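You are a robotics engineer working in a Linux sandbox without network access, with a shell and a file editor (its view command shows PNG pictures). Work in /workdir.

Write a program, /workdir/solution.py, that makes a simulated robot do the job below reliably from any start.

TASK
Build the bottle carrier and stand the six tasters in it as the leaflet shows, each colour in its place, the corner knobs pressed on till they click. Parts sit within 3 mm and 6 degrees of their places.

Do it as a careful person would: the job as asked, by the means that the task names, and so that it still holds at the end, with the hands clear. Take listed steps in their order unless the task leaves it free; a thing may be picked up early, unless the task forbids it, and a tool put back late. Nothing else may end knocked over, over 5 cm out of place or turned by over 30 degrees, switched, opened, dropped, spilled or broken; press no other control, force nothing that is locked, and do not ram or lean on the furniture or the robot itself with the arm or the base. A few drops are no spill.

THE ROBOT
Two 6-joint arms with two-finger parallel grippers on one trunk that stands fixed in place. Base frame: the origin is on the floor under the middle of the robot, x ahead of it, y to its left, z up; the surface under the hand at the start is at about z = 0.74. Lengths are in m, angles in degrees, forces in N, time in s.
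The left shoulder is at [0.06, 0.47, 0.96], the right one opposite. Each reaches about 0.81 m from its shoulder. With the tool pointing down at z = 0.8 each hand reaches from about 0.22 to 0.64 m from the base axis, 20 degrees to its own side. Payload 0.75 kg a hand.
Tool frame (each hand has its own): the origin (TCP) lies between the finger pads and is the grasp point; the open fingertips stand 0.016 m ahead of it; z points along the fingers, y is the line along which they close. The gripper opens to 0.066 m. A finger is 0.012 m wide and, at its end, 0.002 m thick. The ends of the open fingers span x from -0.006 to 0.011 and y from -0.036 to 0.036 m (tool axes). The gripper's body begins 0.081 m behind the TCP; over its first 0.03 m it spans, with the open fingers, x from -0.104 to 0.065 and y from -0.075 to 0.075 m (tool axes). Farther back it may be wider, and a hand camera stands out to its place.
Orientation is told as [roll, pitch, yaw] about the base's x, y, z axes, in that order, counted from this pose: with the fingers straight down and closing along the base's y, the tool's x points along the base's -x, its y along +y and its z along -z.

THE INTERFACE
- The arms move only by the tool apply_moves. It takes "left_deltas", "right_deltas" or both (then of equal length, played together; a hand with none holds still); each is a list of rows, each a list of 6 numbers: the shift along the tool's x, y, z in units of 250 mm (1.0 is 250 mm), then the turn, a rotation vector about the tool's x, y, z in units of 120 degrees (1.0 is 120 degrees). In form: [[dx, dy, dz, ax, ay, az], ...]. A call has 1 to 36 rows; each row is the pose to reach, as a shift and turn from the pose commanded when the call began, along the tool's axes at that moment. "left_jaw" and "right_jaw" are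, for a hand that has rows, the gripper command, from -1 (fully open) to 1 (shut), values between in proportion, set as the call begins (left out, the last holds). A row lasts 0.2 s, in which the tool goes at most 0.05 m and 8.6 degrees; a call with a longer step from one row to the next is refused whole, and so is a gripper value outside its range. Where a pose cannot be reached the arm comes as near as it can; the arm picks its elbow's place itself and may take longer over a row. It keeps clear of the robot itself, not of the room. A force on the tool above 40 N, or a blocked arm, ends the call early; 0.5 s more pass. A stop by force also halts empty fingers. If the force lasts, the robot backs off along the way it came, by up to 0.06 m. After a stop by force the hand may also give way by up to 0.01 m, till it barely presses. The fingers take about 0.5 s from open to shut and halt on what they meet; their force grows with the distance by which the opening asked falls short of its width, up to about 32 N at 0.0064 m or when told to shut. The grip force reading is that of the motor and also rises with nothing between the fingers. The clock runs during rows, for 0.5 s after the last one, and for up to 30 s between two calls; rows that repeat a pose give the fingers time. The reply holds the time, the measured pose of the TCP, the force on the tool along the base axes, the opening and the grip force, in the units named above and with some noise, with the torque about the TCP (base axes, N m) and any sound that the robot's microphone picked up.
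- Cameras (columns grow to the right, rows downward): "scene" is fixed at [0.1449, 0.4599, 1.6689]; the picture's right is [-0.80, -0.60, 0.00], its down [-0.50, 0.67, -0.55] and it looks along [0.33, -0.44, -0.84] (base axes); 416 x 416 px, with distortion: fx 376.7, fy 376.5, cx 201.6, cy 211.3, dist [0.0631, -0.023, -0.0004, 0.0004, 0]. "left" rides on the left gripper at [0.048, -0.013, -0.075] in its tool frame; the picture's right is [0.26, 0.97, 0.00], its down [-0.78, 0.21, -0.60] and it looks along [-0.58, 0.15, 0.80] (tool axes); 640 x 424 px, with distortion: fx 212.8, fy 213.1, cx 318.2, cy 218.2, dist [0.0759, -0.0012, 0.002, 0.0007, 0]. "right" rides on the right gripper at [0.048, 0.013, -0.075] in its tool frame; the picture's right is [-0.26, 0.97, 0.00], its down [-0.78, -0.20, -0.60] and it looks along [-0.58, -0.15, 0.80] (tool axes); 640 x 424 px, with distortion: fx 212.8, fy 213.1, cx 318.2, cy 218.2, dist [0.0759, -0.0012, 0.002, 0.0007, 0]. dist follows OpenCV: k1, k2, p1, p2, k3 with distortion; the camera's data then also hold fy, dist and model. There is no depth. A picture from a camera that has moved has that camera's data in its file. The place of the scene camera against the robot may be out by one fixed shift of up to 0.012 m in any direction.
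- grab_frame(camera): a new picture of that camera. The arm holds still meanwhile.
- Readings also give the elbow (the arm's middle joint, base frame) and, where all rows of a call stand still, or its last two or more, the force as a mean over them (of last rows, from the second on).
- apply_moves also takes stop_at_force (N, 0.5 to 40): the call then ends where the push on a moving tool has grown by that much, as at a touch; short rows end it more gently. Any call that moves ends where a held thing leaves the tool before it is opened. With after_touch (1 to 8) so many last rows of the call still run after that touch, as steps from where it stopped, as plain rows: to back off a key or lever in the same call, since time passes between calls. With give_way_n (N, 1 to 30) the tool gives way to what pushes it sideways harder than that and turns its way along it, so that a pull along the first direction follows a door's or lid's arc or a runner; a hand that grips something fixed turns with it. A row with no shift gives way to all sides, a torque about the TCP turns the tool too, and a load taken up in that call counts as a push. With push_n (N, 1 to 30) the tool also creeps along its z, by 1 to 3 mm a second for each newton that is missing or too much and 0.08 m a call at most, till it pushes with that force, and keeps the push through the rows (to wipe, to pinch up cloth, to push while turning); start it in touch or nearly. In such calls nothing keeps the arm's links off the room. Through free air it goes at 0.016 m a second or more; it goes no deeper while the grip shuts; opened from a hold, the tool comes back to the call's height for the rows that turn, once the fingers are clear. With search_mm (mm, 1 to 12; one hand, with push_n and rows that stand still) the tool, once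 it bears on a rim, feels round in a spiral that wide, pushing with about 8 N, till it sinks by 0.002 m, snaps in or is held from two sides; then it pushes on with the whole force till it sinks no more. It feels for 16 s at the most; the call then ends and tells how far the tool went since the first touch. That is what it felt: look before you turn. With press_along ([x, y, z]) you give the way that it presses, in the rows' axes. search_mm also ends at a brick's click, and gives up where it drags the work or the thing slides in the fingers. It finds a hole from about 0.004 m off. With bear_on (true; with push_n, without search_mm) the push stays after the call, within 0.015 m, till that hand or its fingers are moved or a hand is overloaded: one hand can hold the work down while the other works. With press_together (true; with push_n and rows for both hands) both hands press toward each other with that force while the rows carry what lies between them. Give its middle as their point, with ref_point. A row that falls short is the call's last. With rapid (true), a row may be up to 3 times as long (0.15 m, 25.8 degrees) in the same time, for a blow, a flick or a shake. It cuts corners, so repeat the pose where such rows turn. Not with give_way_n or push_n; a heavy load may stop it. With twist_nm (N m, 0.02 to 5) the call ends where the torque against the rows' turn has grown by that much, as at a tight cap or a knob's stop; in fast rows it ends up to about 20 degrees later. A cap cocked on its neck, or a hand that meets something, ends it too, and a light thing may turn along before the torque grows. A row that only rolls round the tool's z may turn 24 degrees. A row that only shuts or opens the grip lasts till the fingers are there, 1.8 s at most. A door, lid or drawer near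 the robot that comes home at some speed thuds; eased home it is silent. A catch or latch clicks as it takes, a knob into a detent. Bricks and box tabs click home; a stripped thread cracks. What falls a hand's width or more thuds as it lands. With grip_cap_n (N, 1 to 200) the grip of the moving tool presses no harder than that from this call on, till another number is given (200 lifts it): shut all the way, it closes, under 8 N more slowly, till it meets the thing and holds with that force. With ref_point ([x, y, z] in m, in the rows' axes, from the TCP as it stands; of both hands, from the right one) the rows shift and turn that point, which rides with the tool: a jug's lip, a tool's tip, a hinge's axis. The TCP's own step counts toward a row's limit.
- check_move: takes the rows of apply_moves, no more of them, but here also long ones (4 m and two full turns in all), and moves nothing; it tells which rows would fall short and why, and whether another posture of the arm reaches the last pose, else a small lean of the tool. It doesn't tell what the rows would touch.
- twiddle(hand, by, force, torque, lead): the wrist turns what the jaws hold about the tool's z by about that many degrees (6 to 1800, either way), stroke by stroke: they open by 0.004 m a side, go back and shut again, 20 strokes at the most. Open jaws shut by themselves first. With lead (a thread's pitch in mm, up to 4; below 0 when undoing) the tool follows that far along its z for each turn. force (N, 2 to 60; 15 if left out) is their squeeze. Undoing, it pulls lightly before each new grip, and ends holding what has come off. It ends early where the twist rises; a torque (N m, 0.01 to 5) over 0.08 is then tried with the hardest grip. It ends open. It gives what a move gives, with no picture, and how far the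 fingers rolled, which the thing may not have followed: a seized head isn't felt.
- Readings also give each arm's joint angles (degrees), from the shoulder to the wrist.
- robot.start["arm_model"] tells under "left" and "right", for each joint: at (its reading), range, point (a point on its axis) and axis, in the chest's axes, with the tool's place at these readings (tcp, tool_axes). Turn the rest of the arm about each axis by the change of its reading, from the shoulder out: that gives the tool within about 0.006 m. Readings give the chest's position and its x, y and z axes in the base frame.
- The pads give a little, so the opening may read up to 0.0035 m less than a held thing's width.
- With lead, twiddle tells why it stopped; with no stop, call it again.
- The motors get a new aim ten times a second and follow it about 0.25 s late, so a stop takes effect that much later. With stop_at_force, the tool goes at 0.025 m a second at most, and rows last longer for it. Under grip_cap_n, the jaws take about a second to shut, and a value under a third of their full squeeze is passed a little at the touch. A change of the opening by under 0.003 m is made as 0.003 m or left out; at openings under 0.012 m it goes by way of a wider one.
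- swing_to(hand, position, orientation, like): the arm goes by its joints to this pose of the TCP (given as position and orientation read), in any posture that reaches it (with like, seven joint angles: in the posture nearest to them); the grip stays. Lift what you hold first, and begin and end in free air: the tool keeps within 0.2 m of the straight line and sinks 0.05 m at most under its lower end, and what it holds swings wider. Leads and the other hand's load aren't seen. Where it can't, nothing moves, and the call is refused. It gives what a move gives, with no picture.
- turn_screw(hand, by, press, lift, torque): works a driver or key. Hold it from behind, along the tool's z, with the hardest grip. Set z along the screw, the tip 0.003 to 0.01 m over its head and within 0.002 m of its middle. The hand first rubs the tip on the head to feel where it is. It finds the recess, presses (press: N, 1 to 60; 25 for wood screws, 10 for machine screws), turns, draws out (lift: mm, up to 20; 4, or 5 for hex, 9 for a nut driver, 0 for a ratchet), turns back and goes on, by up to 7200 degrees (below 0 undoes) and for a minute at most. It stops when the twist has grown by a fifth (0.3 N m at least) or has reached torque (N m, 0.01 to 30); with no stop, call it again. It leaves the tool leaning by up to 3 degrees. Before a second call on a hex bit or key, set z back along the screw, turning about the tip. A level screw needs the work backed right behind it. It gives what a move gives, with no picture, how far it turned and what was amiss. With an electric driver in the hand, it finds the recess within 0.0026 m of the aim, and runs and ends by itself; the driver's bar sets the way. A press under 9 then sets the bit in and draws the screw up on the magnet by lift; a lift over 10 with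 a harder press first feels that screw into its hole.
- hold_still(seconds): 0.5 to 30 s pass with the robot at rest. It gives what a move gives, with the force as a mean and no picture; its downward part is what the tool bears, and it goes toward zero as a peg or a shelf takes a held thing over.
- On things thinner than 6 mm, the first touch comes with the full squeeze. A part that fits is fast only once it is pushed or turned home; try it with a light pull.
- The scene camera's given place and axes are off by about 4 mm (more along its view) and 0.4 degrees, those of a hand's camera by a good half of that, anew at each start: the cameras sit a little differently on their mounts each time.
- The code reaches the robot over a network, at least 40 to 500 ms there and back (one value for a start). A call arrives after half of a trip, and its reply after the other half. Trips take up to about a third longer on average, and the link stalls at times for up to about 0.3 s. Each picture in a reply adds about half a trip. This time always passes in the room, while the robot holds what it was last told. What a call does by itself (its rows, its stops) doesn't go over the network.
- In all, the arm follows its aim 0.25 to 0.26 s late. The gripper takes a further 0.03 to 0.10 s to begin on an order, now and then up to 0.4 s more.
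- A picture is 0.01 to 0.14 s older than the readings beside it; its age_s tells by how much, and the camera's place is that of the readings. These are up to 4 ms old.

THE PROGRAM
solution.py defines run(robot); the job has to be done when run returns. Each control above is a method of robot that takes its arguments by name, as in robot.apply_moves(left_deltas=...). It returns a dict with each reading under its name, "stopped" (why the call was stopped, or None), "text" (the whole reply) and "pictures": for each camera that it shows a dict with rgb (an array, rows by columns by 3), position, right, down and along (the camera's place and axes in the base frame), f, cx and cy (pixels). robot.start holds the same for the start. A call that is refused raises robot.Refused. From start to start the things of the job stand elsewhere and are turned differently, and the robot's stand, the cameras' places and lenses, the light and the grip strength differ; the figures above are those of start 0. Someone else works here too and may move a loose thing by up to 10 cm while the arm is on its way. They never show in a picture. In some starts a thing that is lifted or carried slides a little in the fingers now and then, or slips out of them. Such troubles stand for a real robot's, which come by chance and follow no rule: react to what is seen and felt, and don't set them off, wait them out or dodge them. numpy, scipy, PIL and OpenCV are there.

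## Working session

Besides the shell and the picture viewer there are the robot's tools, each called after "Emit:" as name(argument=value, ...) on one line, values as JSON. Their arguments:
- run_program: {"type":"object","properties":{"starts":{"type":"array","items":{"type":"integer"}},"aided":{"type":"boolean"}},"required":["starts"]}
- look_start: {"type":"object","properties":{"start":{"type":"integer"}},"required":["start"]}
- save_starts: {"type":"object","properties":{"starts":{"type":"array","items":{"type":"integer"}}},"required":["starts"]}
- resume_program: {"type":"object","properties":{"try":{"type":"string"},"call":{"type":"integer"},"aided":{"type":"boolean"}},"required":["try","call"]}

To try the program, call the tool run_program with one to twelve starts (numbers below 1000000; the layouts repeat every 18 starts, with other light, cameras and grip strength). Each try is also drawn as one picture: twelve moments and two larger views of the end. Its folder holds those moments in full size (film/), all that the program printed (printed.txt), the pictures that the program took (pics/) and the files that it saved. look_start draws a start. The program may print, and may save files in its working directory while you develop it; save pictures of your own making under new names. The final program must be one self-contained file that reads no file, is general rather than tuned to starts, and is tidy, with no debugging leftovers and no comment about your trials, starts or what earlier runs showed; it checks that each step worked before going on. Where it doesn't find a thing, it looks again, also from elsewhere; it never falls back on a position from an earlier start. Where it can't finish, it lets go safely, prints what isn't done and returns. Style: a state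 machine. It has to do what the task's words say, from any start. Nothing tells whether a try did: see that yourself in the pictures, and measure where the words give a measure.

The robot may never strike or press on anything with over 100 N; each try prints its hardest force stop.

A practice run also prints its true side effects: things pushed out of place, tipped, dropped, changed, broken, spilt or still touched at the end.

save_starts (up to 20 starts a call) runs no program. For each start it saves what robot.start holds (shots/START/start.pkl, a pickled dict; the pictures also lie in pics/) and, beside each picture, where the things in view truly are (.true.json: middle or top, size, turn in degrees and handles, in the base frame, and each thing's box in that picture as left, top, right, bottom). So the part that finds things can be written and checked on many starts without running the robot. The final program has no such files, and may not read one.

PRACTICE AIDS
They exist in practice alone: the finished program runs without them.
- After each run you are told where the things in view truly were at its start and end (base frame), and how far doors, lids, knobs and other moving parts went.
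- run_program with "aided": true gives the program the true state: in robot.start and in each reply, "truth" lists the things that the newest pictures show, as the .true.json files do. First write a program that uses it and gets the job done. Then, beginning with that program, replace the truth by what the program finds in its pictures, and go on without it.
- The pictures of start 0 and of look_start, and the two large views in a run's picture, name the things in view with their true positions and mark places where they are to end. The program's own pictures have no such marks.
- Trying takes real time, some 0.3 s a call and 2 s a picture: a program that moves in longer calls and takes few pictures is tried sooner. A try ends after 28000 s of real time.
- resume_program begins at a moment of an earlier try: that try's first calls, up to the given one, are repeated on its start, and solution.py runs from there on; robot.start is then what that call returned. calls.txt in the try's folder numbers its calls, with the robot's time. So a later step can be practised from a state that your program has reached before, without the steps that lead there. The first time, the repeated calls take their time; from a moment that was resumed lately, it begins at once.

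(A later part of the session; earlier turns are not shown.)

```bash
cd /workdir && cat dev/src/40_arm.py dev/src/50_calibration.py dev/src/60_finding.py
```

```text
# ---------------------------------------------------------------- the arms

UPPER_ARM, FOREARM, HAND, BEND = np.hypot(0.3, 0.06), 0.3, 0.1997, np.arctan2(0.06, 0.3)
LOWEST = np.array([-120, -70, 27, -150, 14, -168]) * DEG
HIGHEST = np.array([120, 66, 165, 150, 120, 168]) * DEG
STIFFNESS = np.array([87, 258, 240, 45, 94, 17])
OPEN, REACH, OVERHEAD = 0.066, 0.598, TABLE + 0.135
# How far joint offsets, the shoulder's place and the camera's seat may be from what the readings assume.
ERROR_DOUBT = np.r_[np.array([0.7, 0.5, 0.5, 2.5, 2.5, 2.5]) * DEG, np.array([8, 3, 3]) * MM, spread(2.5, 0.25)]


class Arm:
    """One arm: its kinematics, the errors of its readings, and moves that allow for sag and friction."""

    def __init__(self, robot, side):
        self.robot, self.side = robot, side
        self.sign = 1 if side == "left" else -1
        self.shoulder = np.array([0.06, 0.47 * self.sign, 0.96])
        self.seat = shift(47.7 * MM, -12.6 * MM * self.sign, -75.1 * MM) \
            @ turn(Z, (90.04 - 14.82 * self.sign) * DEG) @ turn(X, -36.62 * DEG)
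        self.errors = np.zeros(15)
        self.sag_error = np.zeros(6)
        self.camera_offsets = []
        self.aim = None
        self.note(robot.start)

    # ---- kinematics

    def forward(self, joints):
        waist, shoulder, elbow, twist, pitch, roll = np.moveaxis(joints, -1, 0)
        return (shift(*self.shoulder) @ turn(Z, waist) @ turn(Y, shoulder + BEND) @ shift(z=UPPER_ARM)
                @ turn(Y, elbow - BEND) @ shift(z=FOREARM) @ turn(Z, twist) @ turn(Y, pitch) @ turn(Z, roll)
                @ shift(z=HAND))

    def backward(self, pose):
        x, y, z = np.moveaxis(pose[..., :3, 3] - HAND * pose[..., :3, 2] - self.shoulder, -1, 0)
        bend = np.arccos(np.clip((x * x + y * y + z * z - UPPER_ARM ** 2 - FOREARM ** 2)
                                 / (2 * UPPER_ARM * FOREARM), -1, 1))
        waist = np.arctan2(y, x)
        lean = np.arctan2(np.hypot(x, y), z) - np.arctan2(FOREARM * np.sin(bend), UPPER_ARM + FOREARM * np.cos(bend))
        rest = inverse(turn(Z, waist) @ turn(Y, lean + bend)) @ pose
        return np.stack([waist, lean - BEND, bend + BEND, np.arctan2(rest[..., 1, 2], rest[..., 0, 2]),
                         np.arccos(np.clip(rest[..., 2, 2], -1, 1)), np.arctan2(rest[..., 2, 1], -rest[..., 2, 0])], -1)

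    def tool(self, joints=None):
        """Where the tool truly is at these joint readings."""
        return shift(*self.errors[6:9]) @ self.forward((self.joints if joints is None else joints) + self.errors[:6])

    @property
    def mount(self):
        return self.seat @ motion(self.errors[9:])

    def camera(self, joints):
        return self.tool(joints) @ self.mount

    def solve(self, pose):
        """The joint readings at which the tool is truly at the pose."""
        return self.backward(shift(*-self.errors[6:9]) @ pose) - self.errors[:6]

    def leeway(self, pose):
        """How far the joints stay from their limits at the pose; below 0 it is out of reach."""
        joints = self.solve(pose)
        return np.minimum(joints - LOWEST, HIGHEST - joints).min(-1)

    def stretch(self, pose):
        """The way from the shoulder to the wrist at the pose."""
        return pose[..., :3, 3] - HAND * pose[..., :3, 2] - self.shoulder - self.errors[6:9]

    def raised(self, pose, heights):
        """The pose lifted by the heights, and drawn in where the arm is too short for that."""
        poses = shift(z=heights) @ pose
        way = self.stretch(poses)
        most = np.maximum(REACH, np.linalg.norm(self.stretch(pose), axis=-1)) ** 2 - way[..., Z] ** 2
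        keep = np.minimum(np.sqrt(np.maximum(most, 0)) / np.hypot(way[..., X], way[..., Y]), 1)
        return shift((keep - 1) * way[..., X], (keep - 1) * way[..., Y]) @ poses

    def viewpoint(self, point, away, yaw, lean=0, sway=0):
        """A tool pose that points at the point from that far away, leaning outward no more than the reach asks."""
        outward = np.arctan2(*(point - self.shoulder)[1::-1])
        roll = np.clip((yaw - outward + np.pi) % (2 * np.pi) - np.pi, -150 * DEG, 150 * DEG)
        poses = (shift(*point) @ turn(Z, outward) @ turn(Y, -np.linspace(lean, 60 * DEG, 25)) @ turn(X, sway)
                 @ turn(Z, roll) @ DOWN @ shift(z=-away))
        reachable = np.flatnonzero(self.leeway(poses) > 3 * DEG)
        return poses[reachable[0]] if len(reachable) else None

    def sag(self, joints):
        """How far the joints hang beyond their aim, and how far friction lets them trail it."""
        reach = UPPER_ARM * np.sin(joints[1] + BEND) + FOREARM * np.sin(joints[1] + joints[2])
        lever = (turn(Y, joints[1] + joints[2]) @ turn(Z, joints[3]) @ turn(Y, joints[4]))[0, 2]
        return (np.array([0, 2.3 * reach, 0.4, 0, 0.37 * lever, 0]) * DEG + self.sag_error,
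                np.array([0.24, 1.5 * reach, 0.33, 0.1, 0.1, 0.27]) * DEG)

    # ---- readings and pictures

    def note(self, reply):
        self.reply = reply
        turned = Rotation.from_euler("xyz", reply[self.side + "_orientation"], degrees=True).as_matrix()
        self.read = frame(turned, reply[self.side + "_position"]) @ DOWN
        self.joints = self.backward(self.read)
        self.opening = reply[self.side + "_gripper_width"]

    def picture(self):
        picture = self.robot.grab_frame(camera=self.side)["pictures"][self.side]
        axes = Rotation.from_matrix(np.transpose([picture["right"], picture["down"], picture["along"]]))
        read = frame(axes.as_matrix(), picture["position"]) @ inverse(self.seat)
        self.camera_offsets.append(self.read[:3, 3] - read[:3, 3])
        return Shot(self, picture, self.backward(shift(*np.median(self.camera_offsets, axis=0)) @ read))

    # ---- moves

    def swing(self, joints):
        """Goes to the joints in one sweep, which also tells the motors' aim again."""
        self.aim = joints - self.sag(joints)[0]
        pose = self.forward(self.aim)
        angles = Rotation.from_matrix((pose @ DOWN)[:3, :3]).as_euler("xyz", degrees=True)
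        posture = np.insert(joints / DEG * [-self.sign, 1, 1, -self.sign, 1, -self.sign], 2, 0)
        self.note(self.robot.swing_to(hand=self.side, position=pose[:3, 3].tolist(),
                                      orientation=angles.tolist(), like=posture.tolist()))

    def send(self, aims, **options):
        """Gives the motors these aims, one row or more for each."""
        path = [self.aim]
        for aim in aims:
            step = gap(self.forward(path[-1]), self.forward(aim))
            count = int(max(np.linalg.norm(step[:3]) / 0.046, np.linalg.norm(step[3:]) / (8 * DEG))) + 1
            path += list(np.linspace(path[-1], aim, count + 1)[1:])
        for first in range(1, len(path), 36):
            part = np.array(path[first:first + 36])
            rows = gap(self.forward(self.aim), self.forward(part)) / np.repeat([0.25, 120 * DEG], 3)
            self.note(self.robot.apply_moves(**{self.side + "_deltas": rows.tolist()}, **options))
            self.aim = self.joints if self.reply["stopped"] else part[-1]
            if self.reply["stopped"]:
                raise Trouble(f"the {self.side} arm was stopped: {self.reply['stopped']}")

    def follow(self, path, learn=True, **options):
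        """Goes through the joint readings of the path, then centres the aims in the friction band."""
        aims, last, way = [], self.joints, np.zeros(6)
        for joints in path:
            moving = np.abs(joints - last) > 0.02 * DEG
            way, last = np.where(moving, np.sign(joints - last), way), np.where(moving, joints, last)
            sag, lag = self.sag(joints)
            aims.append(np.where(way, joints - sag + way * lag, self.aim))
        self.send(aims + 2 * aims[-1:] + [aims[-1] - way * lag], **options)
        if learn:
            self.sag_error += 0.2 * np.clip(self.joints - path[-1], -DEG, DEG) * (way != 0)

    def line(self, goal, pace=0.02, **options):
        """Moves the tool straight to the goal, by pace in each row."""
        start = self.tool()
        step = gap(start, goal)
        count = int(max(np.linalg.norm(step[:3]), np.linalg.norm(step[3:]) * 0.2) / pace) + 1
        poses = start @ motion(np.outer(np.arange(1, count + 1) / count, step))
        if self.leeway(poses).min() < -6 * DEG:
            raise Trouble(f"the {self.side} arm can't reach along the line")
        self.follow(self.solve(poses), **options)

    def settle(self, goal, tolerance):
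        """Moves straight to the goal, and again while the pads are farther from it than the tolerance."""
        for _ in range(4):
            self.line(goal, pace=0.012)
            if distance(self.tool() @ PAD, goal @ PAD) < tolerance:
                return

    def way_up(self, pose, points):
        """Joint readings that take the points, which ride with the tool, from the pose to above everything."""
        height = max(OVERHEAD - carry(pose, points)[:, Z].min(), 0)
        return self.solve(self.raised(pose, np.linspace(0, height, int(height / 0.025) + 2)))

    def travel(self, goal, load=np.zeros((0, 3))):
        """Goes up, over everything and down to the goal; load holds points of a held thing in the tool frame."""
        points = np.vstack([hand_points(OPEN), load])
        up, down = self.way_up(self.tool(), points), self.way_up(goal, points)[::-1]
        count = int(np.abs((down[0] - up[-1]) * [2, 2, 1.6, 1, 1, 0.9]).max() / (6 * DEG)) + 3
        across = up[-1] + np.outer(0.5 - 0.5 * np.cos(np.linspace(0, np.pi, count)), down[0] - up[-1])[1:-1]
        for _ in range(3):
            lowest = carry(self.tool(across), points)[..., Z].min(-1)
            across[:, 1] -= np.maximum(OVERHEAD - lowest, 0) / 0.5
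        self.follow(np.vstack([up[1:], across, down]))

    def jaws(self, opening, **options):
        """Opens the fingers to a width or, with 0, grips; returns the opening reached."""
        command = {self.side + "_deltas": [[0] * 6] * 3, self.side + "_jaw": float(1 - 2 * min(opening / OPEN, 1))}
        self.note(self.robot.apply_moves(**command, **options))
        return self.opening

# ---------------------------------------------------------------- calibration

Sighting = namedtuple("Sighting", "arm joints seen weight spot")


def weight_of(information, floor):
    """The matrix that turns an error of a fitted pose into standard deviations."""
    return np.linalg.cholesky(np.linalg.inv(np.linalg.inv(information + np.eye(6)) + np.diag(floor ** 2))).T


class Calibration:
    """Estimates the errors of both arms from the fingers and the base as their cameras see them."""

    def __init__(self, arms):
        self.arms, self.fingers, self.sightings, self.spots = arms, {}, [], []

    def see_fingers(self, shots):
        """Finds the fingers in the mean of some pictures, where they stand out against a blurred room."""
        mean = copy(shots[0])
        mean.light, mean.free = np.mean([shot.light for shot in shots], axis=0), np.ones(mean.rgb.shape[:2], bool)
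        edges = FINGER_EDGES + [0, mean.opening / 2, 0]
        shape = Wires(np.vstack([edges, edges * [1, -1, 1]]))
        found = best_of(fit(shape, mean.tool @ shift(x, y), [mean], spread(5, 0.4), (12, 8, 5, 3, 2, 2))
                        for x, y in product(span(4 * MM, 4 * MM), repeat=2))
        if found.score < 0.6:
            raise Trouble(f"the {mean.arm.side} camera doesn't show its fingers clearly")
        mount = inverse(found.pose) @ mean.pose
        self.fingers[mean.arm] = mount, weight_of(found.information, spread(0.15, 0.05))
        mean.arm.errors[9:] = gap(mean.arm.seat, mount)

    def new_spot(self, pose):
        """From now on the base stands near this pose."""
        self.spots.append([pose[0, 3], pose[1, 3], heading(pose)])

    @property
    def base(self):
        return on_table(*self.spots[-1])

    def see_base(self, shot, found):
        pose = min((found.pose, found.pose @ turn(Z, np.pi)), key=lambda p: np.abs(gap(self.base, p)[5]))
        flip = np.kron(np.eye(2), (inverse(pose) @ found.pose)[:3, :3])
        self.sightings.append(Sighting(shot.arm, shot.joints, inverse(shot.pose) @ pose,
                                       weight_of(flip @ found.information @ flip, spread(0.35, 0.15)),
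                                       len(self.spots) - 1))

    def update(self):
        """Solves for the errors and for where the base stood; drops sightings that don't agree with the rest."""
        start = np.r_[np.ravel([arm.errors for arm in self.arms]), np.ravel(self.spots)]
        scale = np.r_[ERROR_DOUBT, ERROR_DOUBT, np.tile([5 * MM, 5 * MM, DEG], len(self.spots))]
        misses = self.misses(least_squares(self.misses, start, x_scale=scale, loss="soft_l1", f_scale=1.5).x)
        worst = np.linalg.norm(misses[:6 * len(self.sightings)].reshape(-1, 6), axis=1)
        if worst.max() > 12:
            del self.sightings[worst.argmax()]
            self.update()

    def misses(self, values):
        for arm, errors in zip(self.arms, values[:30].reshape(2, 15)):
            arm.errors = errors.copy()
        self.spots = values[30:].reshape(-1, 3).tolist()
        rows = np.zeros((len(self.sightings), 6))
        for arm in self.arms:
            own = [i for i, sighting in enumerate(self.sightings) if sighting.arm is arm]
            if own:
                joints, seen, weight, spot = map(np.array, zip(*(self.sightings[i][1:] for i in own)))
                errors = gap(arm.camera(joints) @ seen, on_table(*np.array(self.spots)[spot].T))
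                rows[own] = (weight @ errors[..., None])[..., 0]
        fingers = [weight @ gap(inverse(mount), inverse(arm.mount)) for arm, (mount, weight) in self.fingers.items()]
        return np.r_[rows.ravel(), np.ravel(fingers), values[:30] / np.tile(ERROR_DOUBT, 2)]



# ---------------------------------------------------------------- finding things

FLAT = spread((20, 20, 1), (0.3, 0.3, 5))
ROUND = spread(10, (25, 25, 0.01))


def peaks(merit, size, count):
    """Indices of the highest local maxima."""
    tops = np.argwhere(merit >= ndimage.maximum_filter(merit, size))
    return tops[np.argsort(-merit[tuple(tops.T)])[:count]]


def slab_guesses(shots, slab, colours, count=3):
    """Poses at which a patch of the slab's size and colours lies on the table."""
    step, half = 5 * MM, slab.high[0]
    grid = table_grid(step, half[2])[:, :, 0]
    inner = np.minimum(sum(share(shots, colour, grid) for colour in colours), 1)
    table = share(shots, "table", grid)
    x, y = np.meshgrid(span(0.22, step), span(0.22, step), indexing="ij")
    yaws, merit = np.arange(0, np.pi, 5 * DEG), []
    for yaw in yaws:
        out = np.maximum(np.abs(x * np.cos(yaw) + y * np.sin(yaw)) - half[0],
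                         np.abs(y * np.cos(yaw) - x * np.sin(yaw)) - half[1])
        inside, around = (cv2.filter2D(image, -1, mask / mask.sum(), borderType=cv2.BORDER_CONSTANT)
                          for image, mask in ((inner, out < 0), (table, (out > 0) & (out < 0.025))))
        merit.append(inside * np.sqrt(np.maximum(around, 0)))
    return [on_table(*grid[i, j, :2], yaws[k]) for k, i, j in peaks(np.array(merit), (9, 11, 11), count)]


def fit_base_loosely(shot, guesses):
    """The base in one picture of a camera whose pose may be off by some degrees."""
    doubt, fits = spread(20, 5), []
    for guess in guesses:
        for tilt in ((0, 0), (1, 1), (1, -1), (-1, 1), (-1, -1)):
            start = guess @ motion(np.r_[0, 0, 0, np.multiply(tilt, 2.5 * DEG), 0])
            fits.append(fit(BASE, start, [shot], doubt, (12, 8, 6, 4, 3, 2, 2)))
            if fits[-1].score > 0.84 and fits[-1].count > 200:
                return fits[-1]
    return best_of(fits)


def find_base(shots):
    """Where the base stands, roughly; None if no picture shows it clearly."""
    for guess in slab_guesses(shots, BASE, ("base",)):
        for shot in clearest(shots, BASE, guess, 3):
            found = fit_base_loosely(shot, [guess])
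            if found.score > 0.8 and found.count > 150:
                return on_table(*guess[:2, 3], heading(found.pose))
    return None


def find_rack(shots, boards):
    """The rack with these boards in it, each given as its shape and its pose on the rack."""
    rack, fits = Group([(RACK, np.eye(4))] + boards), []
    for guess, half_turns in product(slab_guesses(shots, RACK, ("wood", "base", "dark"), 2), (0, 1)):
        guess = guess @ turn(Z, half_turns * np.pi)
        views = clearest(shots, rack, guess, 4)
        axes = {X: span(16 * MM, 4 * MM), Y: span(24 * MM, 2 * MM), 5: span(4.5 * DEG, 1.5 * DEG)}
        fits.append(fit(rack, search(rack, guess, views, axes)[0], views, FLAT))
    return best_of(fits)


def find_tray(shots):
    guesses = [guess @ turn(Z, angle) for guess in slab_guesses(shots, TRAY, ("wood", "vivid"))
               for angle in (0, np.pi / 2)]
    return best_of(fit(TRAY, guess, clearest(shots, TRAY, guess, 8), FLAT, (14, 10, 7, 5, 3, 2)) for guess in guesses)


def table_outline(shots):
    """The corners of the table top, as far as the arms can work on it."""
    grid = table_grid(4 * MM, 0)[:, :, 0]
    grey = ndimage.binary_opening(share(shots, "table", grid, unless="vivid") > 0.5, np.ones((3, 3)))
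    labels, _ = ndimage.label(grey)
    large = np.bincount(labels.ravel())[labels] > 150
    return cv2.convexHull(grid[grey & large][:, :2].astype(np.float32))[:, 0].astype(float)


def inside(outline, points):
    """How far within the convex outline the points lie."""
    inward = unit(np.roll(outline, -1, 0) - outline)[:, ::-1] * [-1, 1]
    return (points[..., :2] @ inward.T - (outline * inward).sum(1)).min(-1)


def rings(*sizes):
    """Points on circles about z, each given as (radius, z) in mm."""
    return np.array([(r * np.cos(a), r * np.sin(a), z) for r, z in sizes for a in np.arange(6) * 60 * DEG]) * MM


def axes_at(*slopes, step):
    """Directions all round, at these angles from straight up; all in degrees."""
    return [(turn(Z, yaw * DEG) @ turn(Y, slope * DEG))[:3, 2]
            for slope in slopes for yaw in range(0, 360 if slope % 180 else 1, step)]


def fit_bottle(guess, shots, others=()):
    views = clearest(shots, BOTTLE, guess, 7)
    rough = fit(BOTTLE.plain, guess, [shot.only("vivid") for shot in views], ROUND, (10, 6, 4), others)
    return best_of(fit(BOTTLE, rough.pose @ shift(z=slip), views, ROUND, (4, 3, 2), others)
                   for slip in span(4 * MM, 4 * MM))


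def colour_of(pose, shots):
    """The colour of the bottle at this pose, and how much of it is vivid at all."""
    points = carry(pose, rings((12, -10), (12, 5), (6, 40)))
    shares = {colour: share(shots, colour, points).mean() for colour in ("red", "yellow", "green")}
    return max(shares, key=shares.get), share(shots, "vivid", points).mean()


def find_bottles(shots, others, count):
    """Fits of the likeliest bottles that are not among the other things."""
    step = 6 * MM
    grid = table_grid(step, np.arange(0, 0.125, step), 0.3)
    evidence = share(shots, "vivid", grid) ** 2
    core = rings((15, -30), (15, -15), (15, 0), (15, 14), (7, 28), (7, 42))
    shell = rings((30, -25), (30, 5), (22, 42), (8, -55), (8, 57))
    found, taken, others = [], list(others), list(others)
    for _ in range(count + 3):
        for shape, pose in taken:
            evidence[shape.clearance(carry(inverse(pose), grid)) < step] = 0
        smooth = ndimage.uniform_filter(evidence, 3)
        middles, trials = grid[smooth >= 0.75 * smooth.max()], []
        for axis in axes_at(0, 68, 90, 102, step=15):
            within, around = (ndimage.map_coordinates(
                evidence, ((middles[:, None] + carry(along(axis, 0 * UP), points) - grid[0, 0, 0]) / step).T,
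                order=1).mean(0) for points in (core, shell))
            merit = within - 0.6 * around
            trials.append((merit.max(), along(axis, middles[merit.argmax()])))
        guess = max(trials, key=lambda trial: trial[0])[1]
        bottle = fit_bottle(guess, shots, others)
        taken = [(BOTTLE, guess), (BOTTLE, bottle.pose)]
        if bottle.score > 0.45 and colour_of(bottle.pose, shots)[1] > 0.6:
            found.append(bottle)
            others.append((BOTTLE, bottle.pose))
        if len(found) == count:
            break
    return found


def open_views(shots, shape, pose, others, count):
    """The clearest of the pictures in which none of the other things hides the shape's middle."""
    views = [shot for shot in shots if not hidden(pose[None, :3, 3], shot.pose[:3, 3], others)[0]]
    return clearest(views or shots, shape, pose, count)


def hover(shape, pose, others):
    """How far the shape is from touching the table or one of the other things."""
    points = carry(pose, shape.skin)
    return min([points[:, 2].min() - TABLE]
               + [other.clearance(carry(inverse(place), points)).min() for other, place in others])


def fit_knob(middle, shots, others):
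    """A knob near this point, however it lies."""
    near = [(shape, pose) for shape, pose in others if shape.clearance(carry(inverse(pose), middle[None])) < 0.04]
    views = open_views(shots, KNOB, frame(position=middle), [other for other in others if other[0] is not TRAY], 6)
    masks = [shot.only("dark") for shot in views]
    middle = fit(KNOB.plain, frame(position=middle), masks, spread(10, 0.01), (10, 6)).pose[:3, 3]

    def merit(found):
        return found.score + 0.04 * found.pose[2, 2] - 40 * abs(hover(KNOB, found.pose, near))

    rough = [fit(KNOB.plain, along(axis, middle), masks, spread(10, (4, 4, 0.01)), (6, 4))
             for axis in axes_at(0, 35, 90, step=30)]
    rough = sorted((fit(KNOB, found.pose, views, ROUND, (4, 3)) for found in rough), key=merit)
    return max((fit(KNOB, found.pose @ turn(X, flip), views, ROUND, (3, 2, 2), near)
                for found in rough[-3:] for flip in (0, np.pi)), key=merit)


def find_knobs(shots, others, outline, count):
    """Fits of the likeliest knobs that are not among the other things."""
    grid = table_grid(3 * MM, np.arange(8, 24, 5) * MM, 0.3)
    dark = share(shots, "dark", grid, unless="vivid")
    merit = ndimage.uniform_filter(dark, (7, 7, 1)) - 0.8 * ndimage.uniform_filter(dark, (17, 17, 1))
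    merit[inside(outline, grid) < 0] = 0
    found = []
    for middle in grid[tuple(peaks(merit, 7, count + 8).T)]:
        known = others + [(KNOB, knob.pose) for knob in found]
        if len(found) < count and all(shape.clearance(carry(inverse(pose), middle[None]))[0] > 3 * MM
                                      for shape, pose in known if shape is not TRAY):
            knob = fit_knob(middle, shots, others)
            if knob.score > 0.5:
                found.append(knob)
    return found
```

```bash
cd /workdir && cat dev/src/70_planning.py dev/src/80_job.py; echo ------; cat dev/hook.py; echo -----; cat dev/util.py; echo -----; cat dev/build.sh dev/mk.py dev/t_base.py dev/x_drag.py
```

```text
# ---------------------------------------------------------------- what is where, and how to handle it

Grip = namedtuple("Grip", "hold width cost")
Hold = namedtuple("Hold", "cost tool")
Leg = namedtuple("Leg", "cost arm grip start end")


class Thing:
    """Something on the table; seat is its pose on the base once it has been put in."""

    def __init__(self, name, shape, pose):
        self.name, self.shape, self.pose, self.seat = name, shape, pose, None


def grip_at(x, z, tilt, width, cost):
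    """The pads at this point of a thing, closing along its y; x, z and width in mm, tilt in degrees."""
    return Grip(shift(x * MM, 0, z * MM) @ turn(Y, tilt * DEG) @ DOWN @ inverse(PAD), width * MM, cost)


def grips_of(shape):
    if shape is KNOB:
        return [grip_at(0, 1.5, tilt, 28, 0) for tilt in range(-120, 121, 8)]
    if shape is BOTTLE:
        return ([grip_at(0, 41.5, tilt, 26.6, 0) for tilt in range(-56, 57, 8)]
                + [grip_at(0, 4, side * tilt, 44, 0) for tilt in range(48, 130, 9) for side in (-1, 1)])
    # Long boards are held off their middle, so that the camera sees one end.
    nearest = max(0, shape.half[X] / MM - 60)
    return [grip_at(-nearest - more, shape.half[Z] / MM - 11, tilt, 2 * shape.half[Y] / MM,
                    (tilt / 12) ** 2 + (more / 20) ** 2) for more in (0, 20) for tilt in (0, -6, 6, -12, 12, -20, 20)]


def levelled(pose):
    """A round thing's pose, turned about its axis so that its y is level."""
    axis = pose[:3, 2]
    return frame(position=pose[:3, 3]) @ turn(Z, np.arctan2(axis[Y], axis[X])) @ turn(Y, np.arccos(min(axis[Z], 1)))


def stances(shape, pose, racked=False):
    """Poses in which the thing may be taken to be when it is gripped, and what each costs."""
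    if isinstance(shape, Boxes):
        leans = span(12 * DEG, 2 * DEG) if racked else np.zeros(1)
        leaning = pose @ shift(z=-shape.half[Z]) @ turn(X, leans) @ shift(z=shape.half[Z])
        return np.vstack([leaning, leaning @ turn(Z, np.pi)]), np.tile((leans / (3 * DEG)) ** 2, 2)
    if pose[2, 2] > np.cos(8 * DEG):
        return frame(position=pose[:3, 3]) @ turn(Z, np.arange(24) * 15 * DEG), np.zeros(24)
    angles = span(20 * DEG, 10 * DEG)
    return levelled(pose) @ turn(Z, np.r_[angles, angles + np.pi]), np.tile((angles / (10 * DEG)) ** 2, 2)


def opening_for(grip):
    return min(grip.width + 18 * MM, OPEN)


class Scene:
    """The things on the table, and the room they leave to the hands."""

    def __init__(self, outline, base, rack, tray):
        self.outline, self.base, self.rack, self.tray = outline, base, rack, tray
        self.things = [base, rack, tray]

    def others(self, *but):
        return [(thing.shape, thing.pose) for thing in self.things if thing not in but]

    def move_base(self, pose):
        self.base.pose = pose
        for thing in self.things:
            if thing.seat is not None:
                thing.pose = pose @ thing.seat

    @staticmethod
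    def clearance(points, solids, most=0.03):
        flat = points.reshape(-1, 3)
        nearest = np.full(len(flat), most)
        low = np.flatnonzero(flat[:, Z] < OVERHEAD)
        for shape, pose in solids:
            near = low[np.linalg.norm(flat[low] - pose[:3, 3], axis=1) < shape.radius + most]
            nearest[near] = np.minimum(nearest[near], shape.clearance(carry(inverse(pose), flat[near])))
        return nearest.reshape(points.shape[:-1])

    def room(self, points, solids, farthest):
        """How far the points keep from the solids, the table, the leaflet behind and the things beyond the rack."""
        height = points[..., Z] - TABLE
        leaflet = max(0.63, farthest + 0.015) + 0.55 * height - points[..., X]
        aside = self.rack.pose[:3, X] * np.sign(self.rack.pose[Y, X])
        beyond = np.maximum(height - 0.12, RACK.half[X] + 0.015 - (points - self.rack.pose[:3, 3]) @ aside)
        return np.minimum.reduce([self.clearance(points, solids), height, leaflet, beyond]).min(-1)

    def holds(self, arm, thing, pose, grips, straight=0.015):
        """For each grip, the best way to have the thing in it at the pose, with so much of a straight way up."""
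        poses, costs = stances(thing.shape, pose, racked=pose is thing.pose and thing.seat is None)
        solids, farthest = self.others(thing), carry(pose, thing.shape.skin)[:, X].max()
        holds = []
        for grip in grips:
            tools = poses @ grip.hold
            leeway = np.minimum(arm.leeway(tools), arm.leeway(shift(z=straight) @ tools))
            able = np.flatnonzero((leeway > 0) & (tools[:, 2, 2] < 0.05))
            if not len(able):
                holds.append(Hold(np.inf, None))
                continue
            hand = hand_points(opening_for(grip))
            lifted = arm.raised(tools[able], np.array([[0], [0.008], [0.022], [0.04], [0.07]]))
            room = self.room(carry(lifted, hand), solids, farthest)
            room[0] = np.minimum(room[0], self.clearance(carry(lifted[0], hand), [(thing.shape, pose)]).min(-1))
            tilt, tight = np.arccos(np.minimum(-tools[able, 2, 2], 1)), room[1:].min(0)
            cost = (costs[able] + (tilt / (35 * DEG)) ** 2 + np.maximum(1 - leeway[able] / (10 * DEG), 0) ** 2
                    + 4 * np.maximum(1 - tight / (9 * MM), 0) ** 2)
            cost[(room[0] < 0.5 * MM) | (tight < 1.5 * MM)] = np.inf
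            holds.append(Hold(cost.min(), tools[able[cost.argmin()]]))
        return holds

    def floor(self, point):
        """The height of what a thing would stand on there, or None where it isn't safely level."""
        local = np.abs(carry(inverse(self.tray.pose), point[None])[0, :2])
        within = (TRAY.half[:2] - local).min()
        if within > 0.03:
            return TABLE + TRAY.half[Z]
        return TABLE if within < -0.03 and inside(self.outline, point) > 0.04 else None

    def free_spots(self, thing, keep_off=(), count=12):
        """Places, well apart, where the thing can be set down with the most room about it."""
        grid = table_grid(0.015, 0.025, 0.3).reshape(-1, 3)
        room = np.minimum(self.clearance(grid, self.others(thing, self.tray) + list(keep_off), 0.1), 0.65 - grid[:, X])
        spots = []
        for index in np.argsort(-room)[:(room > 0.04).sum()]:
            point = grid[index]
            if all(np.linalg.norm(point[:2] - spot[:2]) > 0.065 for spot in spots) and self.floor(point):
                spots.append(np.r_[point[:2], self.floor(point)])
        return spots[:count]

    def rests(self, thing, lying, keep_off=()):
        """Poses in which a round thing can be set down."""
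        shape, poses = thing.shape, []
        for spot in self.free_spots(thing, keep_off):
            poses.append(frame(position=spot + shape.half[Z] * UP))
            for yaw in np.arange(8 * lying) * 45 * DEG:
                pose = frame(position=spot + shape.half[X] * UP) @ turn(Z, yaw) @ turn(Y, np.pi / 2)
                points = carry(pose, shape.skin)
                if (self.clearance(points, self.others(thing, self.tray) + list(keep_off)).min() > 0.015
                        and self.floor(spot - 0.4 * shape.half[Z] * pose[:3, Z]) == spot[Z] and points[:, X].max() < 0.63
                        and self.clearance(points + MM * UP, [(TRAY, self.tray.pose)]).min() > 0):
                    poses.append(pose)
        return poses

    def route(self, arms, thing, goals, rests=(), straight=0.015):
        """The first leg of the cheapest way to one of the goals, through rests if need be; None if there is none."""
        grips, poses = grips_of(thing.shape), [thing.pose, *rests, *goals]
        holds = [[self.holds(arm, thing, pose, grips, straight if i > len(rests) else 0.015) for arm in arms]
                 for i, pose in enumerate(poses)]
        costs = np.array([[[hold.cost for hold in row] for row in rows] for rows in holds])
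        legs = costs[:, None] + costs[None] + [grip.cost for grip in grips] + 2.5
        if thing.shape is BOTTLE:
            lying = np.array([pose[2, 2] < np.cos(20 * DEG) for pose in poses])
            by_cap = np.array([grip.width < 0.03 for grip in grips])
            legs += 8 * (lying[:, None] | lying)[:, :, None, None] * by_cap
        to_go = np.where(np.arange(len(poses)) > len(rests), 0, np.inf)
        for _ in range(2):
            to_go = np.minimum(to_go, (legs.min((2, 3)) + to_go).min(1))
        totals = legs[0, 1:] + to_go[1:, None, None]
        if np.isinf(totals.min()):
            return None
        end, arm, grip = np.unravel_index(totals.argmin(), totals.shape)
        return Leg(totals.min(), arms[arm], grips[grip], holds[0][arm][grip].tool, poses[end + 1])

    def base_path(self, left, right):
        """Poses along which to draw the base to where both arms can work on it, and the things in its way."""
        here = np.array([*self.base.pose[:2, 3], heading(self.base.pose)])
        goals = np.array([here, *product(np.arange(0.3, 0.56, 0.01), np.arange(-0.1, 0.3, 0.01),
                                         here[2] + span(90 * DEG, 7.5 * DEG))])
        poses = on_table(*goals.T)[:, None]
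        hands = poses @ shift(*np.array([(-80.7, 0), (80.7, 0), (0, -54.2), (0, 54.2)]).T * MM, 0.136) @ DOWN
        posts = (poses @ POSTS)[..., :3, 3]
        way = np.linalg.norm((goals - here) * [1, 1, 0.15], axis=1)
        cost = (np.maximum(np.linalg.norm(left.stretch(hands), axis=-1).max(1) - REACH + 0.012, 0) / 0.003
                + np.maximum(np.linalg.norm(posts - right.shoulder, axis=-1).max(1) - 0.6, 0) / 0.025
                + np.maximum(0.022 - inside(self.outline, posts).min(1), 0) / 0.001 + way / 0.15 + 1.5 * (way > 0))
        best = np.union1d(np.argsort(cost)[:3000], 0)
        paths = on_table(*np.moveaxis(np.linspace(here, goals[best], 13, axis=1), -1, 0))
        rim = BASE.skin[BASE.skin[:, Z] < 0.1 * MM][::2]
        points = carry(paths, rim)
        fixed = self.clearance(points + 5 * MM * UP, [(RACK, self.rack.pose), (TRAY, self.tray.pose)]).min(-1)
        loose = [thing for thing in self.things if isinstance(thing.shape, Lathe) and thing.seat is None]
        rooms = [self.clearance(points + 0.015 * UP, [(thing.shape, thing.pose)]).min(-1) for thing in loose]
        blocking = np.array([(room[:, -1] < 0.012) | (room.min(1) < 0.004) for room in rooms]).reshape(-1, len(best))
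        cost = cost[best] + 4 * blocking.sum(0) + np.maximum(0.012 - fixed[:, -1], 0) / 0.003
        cost[fixed.min(1) < min(0.004, fixed[0, 0] - MM)] = np.inf
        choice = cost.argmin()
        return paths[choice] if choice else paths[0, :1], [t for t, b in zip(loose, blocking[:, choice]) if b]

# ---------------------------------------------------------------- the job

# Points of the table to look at, as (x, y, yaw of the hand in degrees).
SURVEY = {"left": [(0.35, 0.33, 0), (0.56, 0.33, 0), (0.48, 0.36, -90), (0.50, 0.14, -90), (0.55, 0.10, -10),
                   (0.34, 0.10, -10)],
          "right": [(0.32, -0.27, 0), (0.47, -0.27, 0), (0.62, -0.27, 0), (0.56, -0.37, 90), (0.38, -0.37, 70),
                    (0.47, -0.20, 90), (0.56, -0.08, 100), (0.33, -0.06, 10), (0.40, -0.12, -80)]}
# Views of the base that exercise the wrist, as (distance, yaw from outward, lean, sway), the last three in degrees.
GAUGING = [(0.20, 0, 0, 0), (0.16, 75, 0, 15), (0.17, 145, 10, 0), (0.14, 20, 30, -15), (0.16, -75, 0, -15),
           (0.14, -130, 10, 10)]


class Job:
    """The state machine: each state is a method that returns the next one."""

    def __init__(self, robot):
        self.left, self.right = self.arms = [Arm(robot, "left"), Arm(robot, "right")]
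        self.calibration = Calibration(self.arms)
        self.shots = {}

    def park(self, arm):
        arm.glide(arm.solve(shift(0.24, arm.shoulder[1], 1.04) @ DOWN))

    def look(self, arm, point, away, yaw, lean=0, sway=0):
        """A picture of the point, or None where the arm can't reach such a view."""
        pose = arm.viewpoint(np.asarray(point), away, yaw, lean, sway)
        if pose is None or pose[2, 3] < 0.875:
            return None
        arm.glide(arm.solve(pose))
        return arm.picture()

    def survey(self, arm):
        shots = [self.look(arm, (x, y, TABLE), 0.25, yaw * DEG) for x, y, yaw in SURVEY[arm.side]]
        return [shot for shot in shots if shot]

    def gauge(self, arm, shots):
        """Calibrates the arm on the base, with some close views and the given pictures."""
        calibration, close = self.calibration, []
        for away, yaw, lean, sway in GAUGING:
            middle = calibration.base[:3, 3] + 0.03 * UP
            outward = np.arctan2(*(middle - arm.shoulder)[1::-1])
            shot = self.look(arm, middle, away, outward + yaw * DEG, lean * DEG, sway * DEG)
            if shot:
                close.append(shot)
                found = fit_base_loosely(shot, [calibration.base] + base_guesses([shot], 1))
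                if found.score > 0.75 and found.count > 150:
                    calibration.see_base(shot, found)
                    calibration.update()
        calibration.sightings = [sighting for sighting in calibration.sightings if sighting.arm is not arm]
        for shot in close + shots:
            found = fit(BASE, calibration.base, [shot], spread(4, 1), (5, 3, 2, 2))
            if found.score > 0.75 and found.count > 150:
                calibration.see_base(shot, found)
        calibration.update()
        return close

    def start(self):
        for arm in self.arms:
            arm.swing(arm.solve(shift(0.24, arm.shoulder[1], 1.04) @ DOWN))
        for arm in self.arms:
            shots = self.survey(arm)
            self.calibration.see_fingers(shots)
            if not self.calibration.spots:
                self.calibration.new_spot(base_guesses(shots)[0])
            self.shots[arm] = shots + self.gauge(arm, shots)
            self.park(arm)

------

import pickle, time, traceback
np.set_printoptions(precision=2, suppress=True, linewidth=200)
LOG = {'shots': [], 'marks': []}
U = np.array([1e3]*3+[57.296]*3)
_picture = Arm.picture
def picture(self):
    s = _picture(self); s.number = len(LOG['shots'])
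    LOG['shots'].append((self.side, s.joints, s.opening, self.errors.copy(), self.reply['t']))
    return s
Arm.picture = picture
def dump(job=None):
    if job is not None:
        LOG['errors'] = {a.side: a.errors for a in job.arms}; LOG['spots'] = job.calibration.spots
    pickle.dump(LOG, open('log.pkl', 'wb'))
-----
import sys,pickle,glob,json,time; sys.path.insert(0,'/workdir/dev')
from lib import *; from plot import *
np.set_printoptions(precision=2,suppress=True,linewidth=200)
U=np.array([1e3]*3+[57.296]*3)
class Fake:
    def __init__(s,r): s.start=r
    def grab_frame(s,camera): return {'pictures':{camera:s.pic}}
def arms(st=0):
    f=Fake(pickle.load(open(f'/workdir/shots/{st}/start.pkl','rb'))); return {h:Arm(f,h) for h in('left','right')}
def shot(arm,r,pic):
    arm.note(r); arm.robot.pic=pic; return arm.picture()
def view(s,items=(),z=1,flip=True,gam=.8,mask=False,others=(),crop=None):
    im=np.ascontiguousarray(s.rgb[...,::-1]); im=(255*(im/255.)**gam).astype(np.uint8)
    if mask: im[~s.free]=im[~s.free]//2+np.array([0,0,90],np.uint8)
    im=cv2.resize(im,None,fx=z,fy=z,interpolation=cv2.INTER_CUBIC); P=[]
    for k,(shape,pose) in enumerate(items):
        px=s.contour(shape,pose,[o for o in others if o[1] is not pose])[1]; P.append(px)
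        for p in px: cv2.circle(im,tuple(np.round(((p+.5)*z-.5)*16).astype(int)),12,[(255,0,0),(255,0,255),(0,160,0),(255,200,0)][k%4],-1,cv2.LINE_AA,4)
    if crop is not None:
        P=np.vstack(P); c=(P.min(0)+P.max(0))/2*z if len(P) else (320*z,212*z); im=cv2.getRectSubPix(im,crop,tuple(map(float,c)))
    return np.ascontiguousarray(im[::-1,::-1]) if flip else im
def save(ims,n=2): cv2.imwrite('/workdir/v/a.png',grid(ims,n))
CAL0={'left':np.r_[np.radians([-0.64,0.17,-0.11,2.21,0.64,-2.31]),np.array([-.76,-1.06,-.45,-1.17,-1.05,-3.96])/1e3,0,0,0],'right':np.r_[np.radians([.29,.11,-.25,-.68,-1.47,.84]),np.array([-5.2,-.3,-1.4,0,.4,2.1])/1e3,0,0,0]}
def classes(s):
    im=np.zeros(s.rgb.shape,np.uint8)+40
    for n,c in dict(table=(200,200,200),dark=(255,0,0),base=(0,110,220),red=(0,0,255),yellow=(0,255,255),green=(0,200,0)).items(): im[s.colours[n]]=c
    im[~s.free]=0
    return np.ascontiguousarray(im[::-1,::-1])
def rundir(n,st=None):
    ds=sorted(glob.glob('/workdir/runs/*'))
    if n in(None,'-'): n=int(ds[-1].split('/')[-1][:3])
    return [d for d in ds if int(d.split('/')[-1][:3])==int(n) and (st is None or d.endswith(f'start{st}'))][0]
class Run:
    def __init__(s,n=None,st=None,final=True):
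        s.d=rundir(n,st); s.log=pickle.load(open(s.d+'/log.pkl','rb')); s.arms=arms(0); s.final=final
        s.files=[f for f in sorted(glob.glob(s.d+'/pics/*.png'),key=lambda f:int(f.split('/')[-1].split('_')[0])) if '/000_' not in f and 'scene' not in f][-len(s.log['shots']):]
        for h,e in s.log.get('errors',{}).items(): s.arms[h].errors=e
    def __len__(s): return len(s.log['shots'])
    def __getitem__(s,i):
        h,q,w,e,t=s.log['shots'][i]; f=s.files[i]; p=json.load(open(f[:-3]+'json')); p['rgb']=np.ascontiguousarray(cv2.imread(f)[...,::-1]); a=s.arms[h]
        if not s.final: a=copy(a); a.errors=e
        a.opening=w; sh=Shot(a,p,q); sh.number=i; return sh
    def of(s,h): return [s[i] for i in range(len(s)) if s.log['shots'][i][0]==h]
def truth(st):
    o={}
    for f in glob.glob(f'/workdir/shots/{st%18}/pics/*.true.json'):
        for t in json.load(open(f))['things']: o[(t['name'],tuple(t['centre']))]=t
    return list(o.values())
def raw(f,arm):
    p=json.load(open(f[:-3]+'json')); p['rgb']=np.ascontiguousarray(cv2.imread(f)[...,::-1])
    R=Rotation.from_matrix(np.transpose([p['right'],p['down'],p['along']])).as_matrix()
    return Shot(arm,p,arm.backward(frame(R,p['position'])@inverse(arm.seat)))
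SURV={st:(15 if st==5 else 16 if st<10 else 17) for st in range(18)}
def world(st):
    W=pickle.load(open(f'/workdir/dev/w{st}.pkl','rb')); A=arms(0)
    for h in A: A[h].errors=W['errors'][h]
    S=Scene(W['outline'],Thing('base',BASE,W['base']),Thing('rack',RACK,W['rack']),Thing('tray',TRAY,W['tray']))
    S.things+=[Thing('board',s,W['rack']@p) for s,p in RACKED]+[Thing(c,BOTTLE,p) for c,p in W['bottles']]+[Thing('knob',KNOB,p) for p in W['knobs']]
    return S,A['left'],A['right']
def topview(S,extra=(),k=900):
    im=np.full((int(.6*k),int(1.05*k),3),255,np.uint8); f=lambda p:np.c_[(.56-p[:,1])*k,(.8-p[:,0])*k].astype(np.int32)
    cv2.polylines(im,[f(S.outline)],True,(150,150,150))
    C=dict(red=(0,0,255),yellow=(0,200,255),green=(0,170,0),knob=(0,0,0),base=(0,100,200))
    for t in S.things: cv2.polylines(im,[cv2.convexHull(f(carry(t.pose,t.shape.skin)))],True,C.get(t.name.split()[0],(160,120,60)))
    for sh,p in extra: cv2.polylines(im,[cv2.convexHull(f(carry(p,sh.skin)))],True,(255,0,255))
    return im
-----
#!/bin/sh
# usage: build.sh [extra files appended]; always refreshes dev/lib.py (the plain program)
cd /workdir; cat dev/src/*.py > dev/lib.py; cat dev/lib.py "$@" > solution.py
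# usage: mk.py run start file : builds solution.py with ERR, SPOT of that run + file
import sys,pickle,glob,os
d=[d for d in glob.glob('/workdir/runs/*') if int(d.split('/')[-1][:3])==int(sys.argv[1]) and d.endswith('start'+sys.argv[2])][0]
L=pickle.load(open(d+'/log.pkl','rb'))
open('/workdir/dev/_state.py','w').write('\nERR=%r\nSPOT=%r\n'%({k:v.tolist() for k,v in L['errors'].items()},[list(map(float,s)) for s in L['spots']]))
os.system('/workdir/dev/build.sh dev/hook.py dev/_state.py '+sys.argv[3])
from util import *
ims=[]
for st in [s for s in range(18) if s!=12]:
    S,L,R=world(st); t=time.time(); path,block=S.base_path(L,R); g=path[-1]
    hands=g@shift(*np.array([(-80.7, 0), (80.7, 0), (0, -54.2), (0, 54.2)]).T*MM,.136)@DOWN
    print(st,f'{time.time()-t:.1f}s',len(path),g[:2,3],f'{heading(g)/DEG:.0f}',[b.name for b in block],f'L {np.linalg.norm(L.stretch(hands),axis=-1).max():.3f} R {np.linalg.norm(((g@POSTS)[:,:3,3]-R.shoulder)[:,:2],axis=-1).max():.3f}')
    im=topview(S,[(BASE,g)],k=450); cv2.putText(im,str(st),(5,20),0,.6,(0,0,0)); ims.append(im)
save(ims,4)
def run(robot):
    job=Job(robot)
    for a in job.arms: a.errors=np.array(ERR[a.side]); a.swing(a.joints)
    B=on_table(*SPOT[-1]); a=job.left
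    best=None
    for i,j,k,t in product((-1,1),(-1,1),range(4),(0,10,20,30,-10,-20,-30)):
        g=shift(i*.0807,j*.0542,.066)@turn(Z,k*np.pi/2)@turn(Y,t*DEG)@DOWN
        goal=on_table(.42,.07,heading(B)-25*DEG)
        l=min(a.leeway(B@g),a.leeway(shift(z=.05)@B@g),a.leeway(goal@g))
        if l>3*DEG and (best is None or abs(t)<best[0]): best=abs(t),g,goal,(i,j,k,t)
    _,g,goal,w=best; print(w)
    a.jaws(.045)
    a.glide(a.solve(shift(z=.05)@B@g)); a.picture()
    a.line(B@g,pace=.01); a.picture()
    print(a.jaws(0)); a.picture()
    a.line(goal@g,pace=.01); print(gap(goal@g,a.tool())*U,a.reply['left_wrist_force'],a.opening,goal[:2,3],heading(goal)/DEG); a.picture()
    a.jaws(.045); a.line(shift(z=.07)@goal@g); a.picture()
    a.jaws(OPEN); job.park(a)
    dump()
```

View /workdir/start0/pics/000_scene.png

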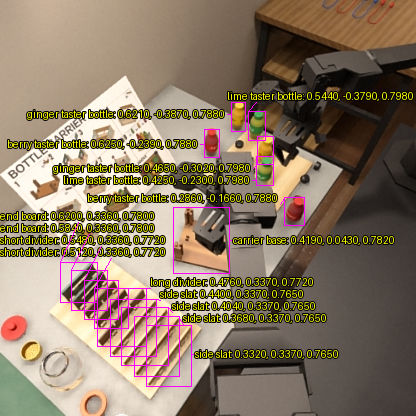

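```bash
cd /workdir && cat dev/t_find.py dev/x_survey.py; python - <<'E'
import json
d=json.load(open('shots/0/pics/000_scene.true.json'))
for t in d['things']: print(t)
E
ls runs; tail -5 runs/018_start*/calls.txt; cat dev/plot.py
```

```text
from util import *
out={}
for st in map(int,sys.argv[1:]):
    R=Run(SURV[st],st); S=R.of('right'); L=R.of('left'); T=truth(st)
    off=np.r_[np.array(R.log['spots'][0][:2])-[t for t in T if 'base' in t['name']][0]['centre'][:2],0]; B=on_table(*R.log['spots'][0])
    t0=time.time(); rack=find_rack(L); tray=find_tray(S); ol=table_outline(L+S); t1=time.time()
    t=[t for t in T if 'long' in t['name']][0]
    O=[(BASE,B),(TRAY,tray.pose),(RACK,rack.pose)]
    Bs=find_bottles(S,O,6); t2=time.time(); K=find_knobs(S,O+[(BOTTLE,b.pose) for b in Bs],ol,4); t3=time.time()
    print(f'{st} t{t1-t0:.0f},{t2-t1:.0f},{t3-t2:.0f} rack {rack.score:.2f}',(gap(on_table(*(t["centre"]+off)[:2],t["yaw"]*DEG),rack.pose)*U)[[0,1,5]].round(1),f'tray {tray.score:.2f} {(heading(tray.pose)/DEG+45)%90-45:.0f} edge {ol[:,0].min():.3f}')
    TB=[t for t in T if 'bottle' in t['name']]; o='   B'
    for b in Bs:
        d=[np.linalg.norm(b.pose[:3,3]-off-t['centre']) for t in TB]; c,v=colour_of(b.pose,S); t=TB[np.argmin(d)]
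        o+=f" |{b.score:.2f} {v:.2f} d{min(d)*1e3:.0f} {np.arccos(b.pose[2,2])/DEG:.0f}/{t['tilt']:.0f}"+('' if dict(red='b',yellow='g',green='l')[c]==t['name'][0] else '!!')
    print(o); print('   K',' |'.join(f'{k.score:.2f} z{(k.pose[2,3]-TABLE)*1e3:.0f} {np.arccos(k.pose[2,2])/DEG:.0f}' for k in K))
    pickle.dump(dict(base=B,rack=rack.pose,tray=tray.pose,outline=ol,bottles=[(colour_of(b.pose,S)[0],b.pose) for b in Bs],knobs=[k.pose for k in K],errors=R.log['errors']),open(f'/workdir/dev/w{st}.pkl','wb'))
def run(robot):
    job=Job(robot)
    try: job.start()
    except Exception: print(traceback.format_exc()[-600:])
    C=job.calibration; m=C.misses(np.r_[np.ravel([a.errors for a in C.arms]),np.ravel(C.spots)])
    print([sum(s.arm is a for s in C.sightings) for a in job.arms],np.linalg.norm(m[:6*len(C.sightings)].reshape(-1,6),axis=1).max().round(1),np.array(C.spots)*[1e3,1e3,57.3])
    dump(job)
{'name': 'carrier base', 'centre': [0.419, 0.043, 0.782], 'size': [0.186, 0.133, 0.084], 'yaw': 22.0, 'tilt': 0, 'foot_top_z': [0.74, 0.824], 'box': [173, 207, 229, 273]}
{'name': 'side slat', 'centre': [0.332, 0.337, 0.765], 'size': [0.151, 0.006, 0.03], 'yaw': -90.0, 'tilt': 0, 'foot_top_z': [0.75, 0.78], 'box': [146, 325, 191, 386]}
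{'name': 'side slat', 'centre': [0.368, 0.337, 0.765], 'size': [0.151, 0.006, 0.03], 'yaw': -90.0, 'tilt': 0, 'foot_top_z': [0.75, 0.78], 'box': [134, 316, 179, 376]}
{'name': 'side slat', 'centre': [0.404, 0.337, 0.765], 'size': [0.151, 0.006, 0.03], 'yaw': -90.0, 'tilt': 0, 'foot_top_z': [0.75, 0.78], 'box': [121, 307, 168, 365]}
{'name': 'side slat', 'centre': [0.44, 0.337, 0.765], 'size': [0.151, 0.006, 0.03], 'yaw': -90.0, 'tilt': 0, 'foot_top_z': [0.75, 0.78], 'box': [110, 299, 156, 356]}
{'name': 'long divider', 'centre': [0.476, 0.337, 0.772], 'size': [0.153, 0.004, 0.044], 'yaw': -90.0, 'tilt': 0, 'foot_top_z': [0.75, 0.794], 'box': [97, 288, 146, 346]}
{'name': 'short divider', 'centre': [0.512, 0.336, 0.772], 'size': [0.1, 0.004, 0.044], 'yaw': -90.0, 'tilt': 0, 'foot_top_z': [0.75, 0.794], 'box': [94, 288, 128, 328]}
{'name': 'short divider', 'centre': [0.548, 0.336, 0.772], 'size': [0.1, 0.004, 0.044], 'yaw': -90.0, 'tilt': 0, 'foot_top_z': [0.75, 0.794], 'box': [84, 280, 118, 319]}
{'name': 'end board', 'centre': [0.584, 0.336, 0.78], 'size': [0.098, 0.006, 0.06], 'yaw': -90.0, 'tilt': 0, 'foot_top_z': [0.75, 0.81], 'box': [71, 270, 107, 310]}
{'name': 'end board', 'centre': [0.62, 0.336, 0.78], 'size': [0.098, 0.006, 0.06], 'yaw': -90.0, 'tilt': 0, 'foot_top_z': [0.75, 0.81], 'box': [60, 262, 97, 302]}
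{'name': 'berry taster bottle', 'centre': [0.625, -0.239, 0.788], 'size': [0.044, 0.044, 0.096], 'yaw': 167.0, 'tilt': 0, 'foot_top_z': [0.74, 0.836], 'box': [204, 129, 219, 157]}
{'name': 'ginger taster bottle', 'centre': [0.465, -0.302, 0.798], 'size': [0.044, 0.044, 0.096], 'yaw': 130.0, 'tilt': 0, 'foot_top_z': [0.75, 0.846], 'box': [257, 136, 273, 164]}
{'name': 'lime taster bottle', 'centre': [0.544, -0.379, 0.798], 'size': [0.044, 0.044, 0.096], 'yaw': 40.0, 'tilt': 0, 'foot_top_z': [0.75, 0.846], 'box': [248, 111, 265, 140]}
{'name': 'lime taster bottle', 'centre': [0.425, -0.23, 0.798], 'size': [0.044, 0.044, 0.096], 'yaw': -108.0, 'tilt': 0, 'foot_top_z': [0.75, 0.846], 'box': [256, 156, 273, 185]}
{'name': 'ginger taster bottle', 'centre': [0.621, -0.387, 0.788], 'size': [0.044, 0.044, 0.096], 'yaw': -149.0, 'tilt': 0, 'foot_top_z': [0.74, 0.836], 'box': [231, 102, 245, 131]}
{'name': 'berry taster bottle', 'centre': [0.286, -0.166, 0.788], 'size': [0.044, 0.044, 0.096], 'yaw': 64.0, 'tilt': 0, 'foot_top_z': [0.74, 0.836], 'box': [284, 197, 304, 225]}
002_start1
003_start0
004_start0
005_start0
006_start0
007_start0
007_start10
008_start0
008_start10
009_start0
010_start0
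011_start0
012_start0
013_start0
014_start0
015_start5
016_start0
016_start1
016_start2
016_start3
016_start4
016_start6
016_start7
016_start8
016_start9
017_start10
017_start11
017_start12
017_start13
017_start14
017_start15
017_start16
017_start17
018_start11
70 154.8 s apply_moves
71 156.9 s apply_moves
72 157.1 s grab_frame
73 158.6 s apply_moves
74 163.3 s apply_moves
import cv2,numpy as np
COL=[(200,0,0),(0,0,220),(0,150,0),(0,140,255),(200,0,200),(120,120,0),(0,0,0),(128,128,128)]
def plot(series,w=420,h=280,title='',line=True):
    im=np.full((h,w,3),255,np.uint8)
    X=np.concatenate([np.asarray(s[0],float) for s in series]);Y=np.concatenate([np.asarray(s[1],float) for s in series])
    x0,x1,y0,y1=X.min(),X.max()+1e-9,Y.min(),Y.max()+1e-9
    f=lambda x,y:(int(40+(x-x0)/(x1-x0)*(w-50)),int(h-20-(y-y0)/(y1-y0)*(h-40)))
    if y0<0<y1: cv2.line(im,f(x0,0),f(x1,0),(200,200,200))
    for k,(x,y) in enumerate(series):
        p=[f(a,b) for a,b in zip(x,y)]
        for q in p: cv2.circle(im,q,2,COL[k%8],-1)
        if line: cv2.polylines(im,[np.array(p)],False,COL[k%8],1)
    for t,p in ((f'{y1:.3g}',(0,22)),(f'{y0:.3g}',(0,h-22)),(f'{x0:.3g}',(35,h-5)),(f'{x1:.3g}',(w-40,h-5)),(title,(w//3,12))): cv2.putText(im,t,p,0,.4,(0,0,0))
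    return im
def grid(ims,n):
    ims=list(ims)
    while len(ims)%n: ims.append(np.zeros_like(ims[0]))
    return np.vstack([np.hstack(ims[i:i+n]) for i in range(0,len(ims),n)])
```

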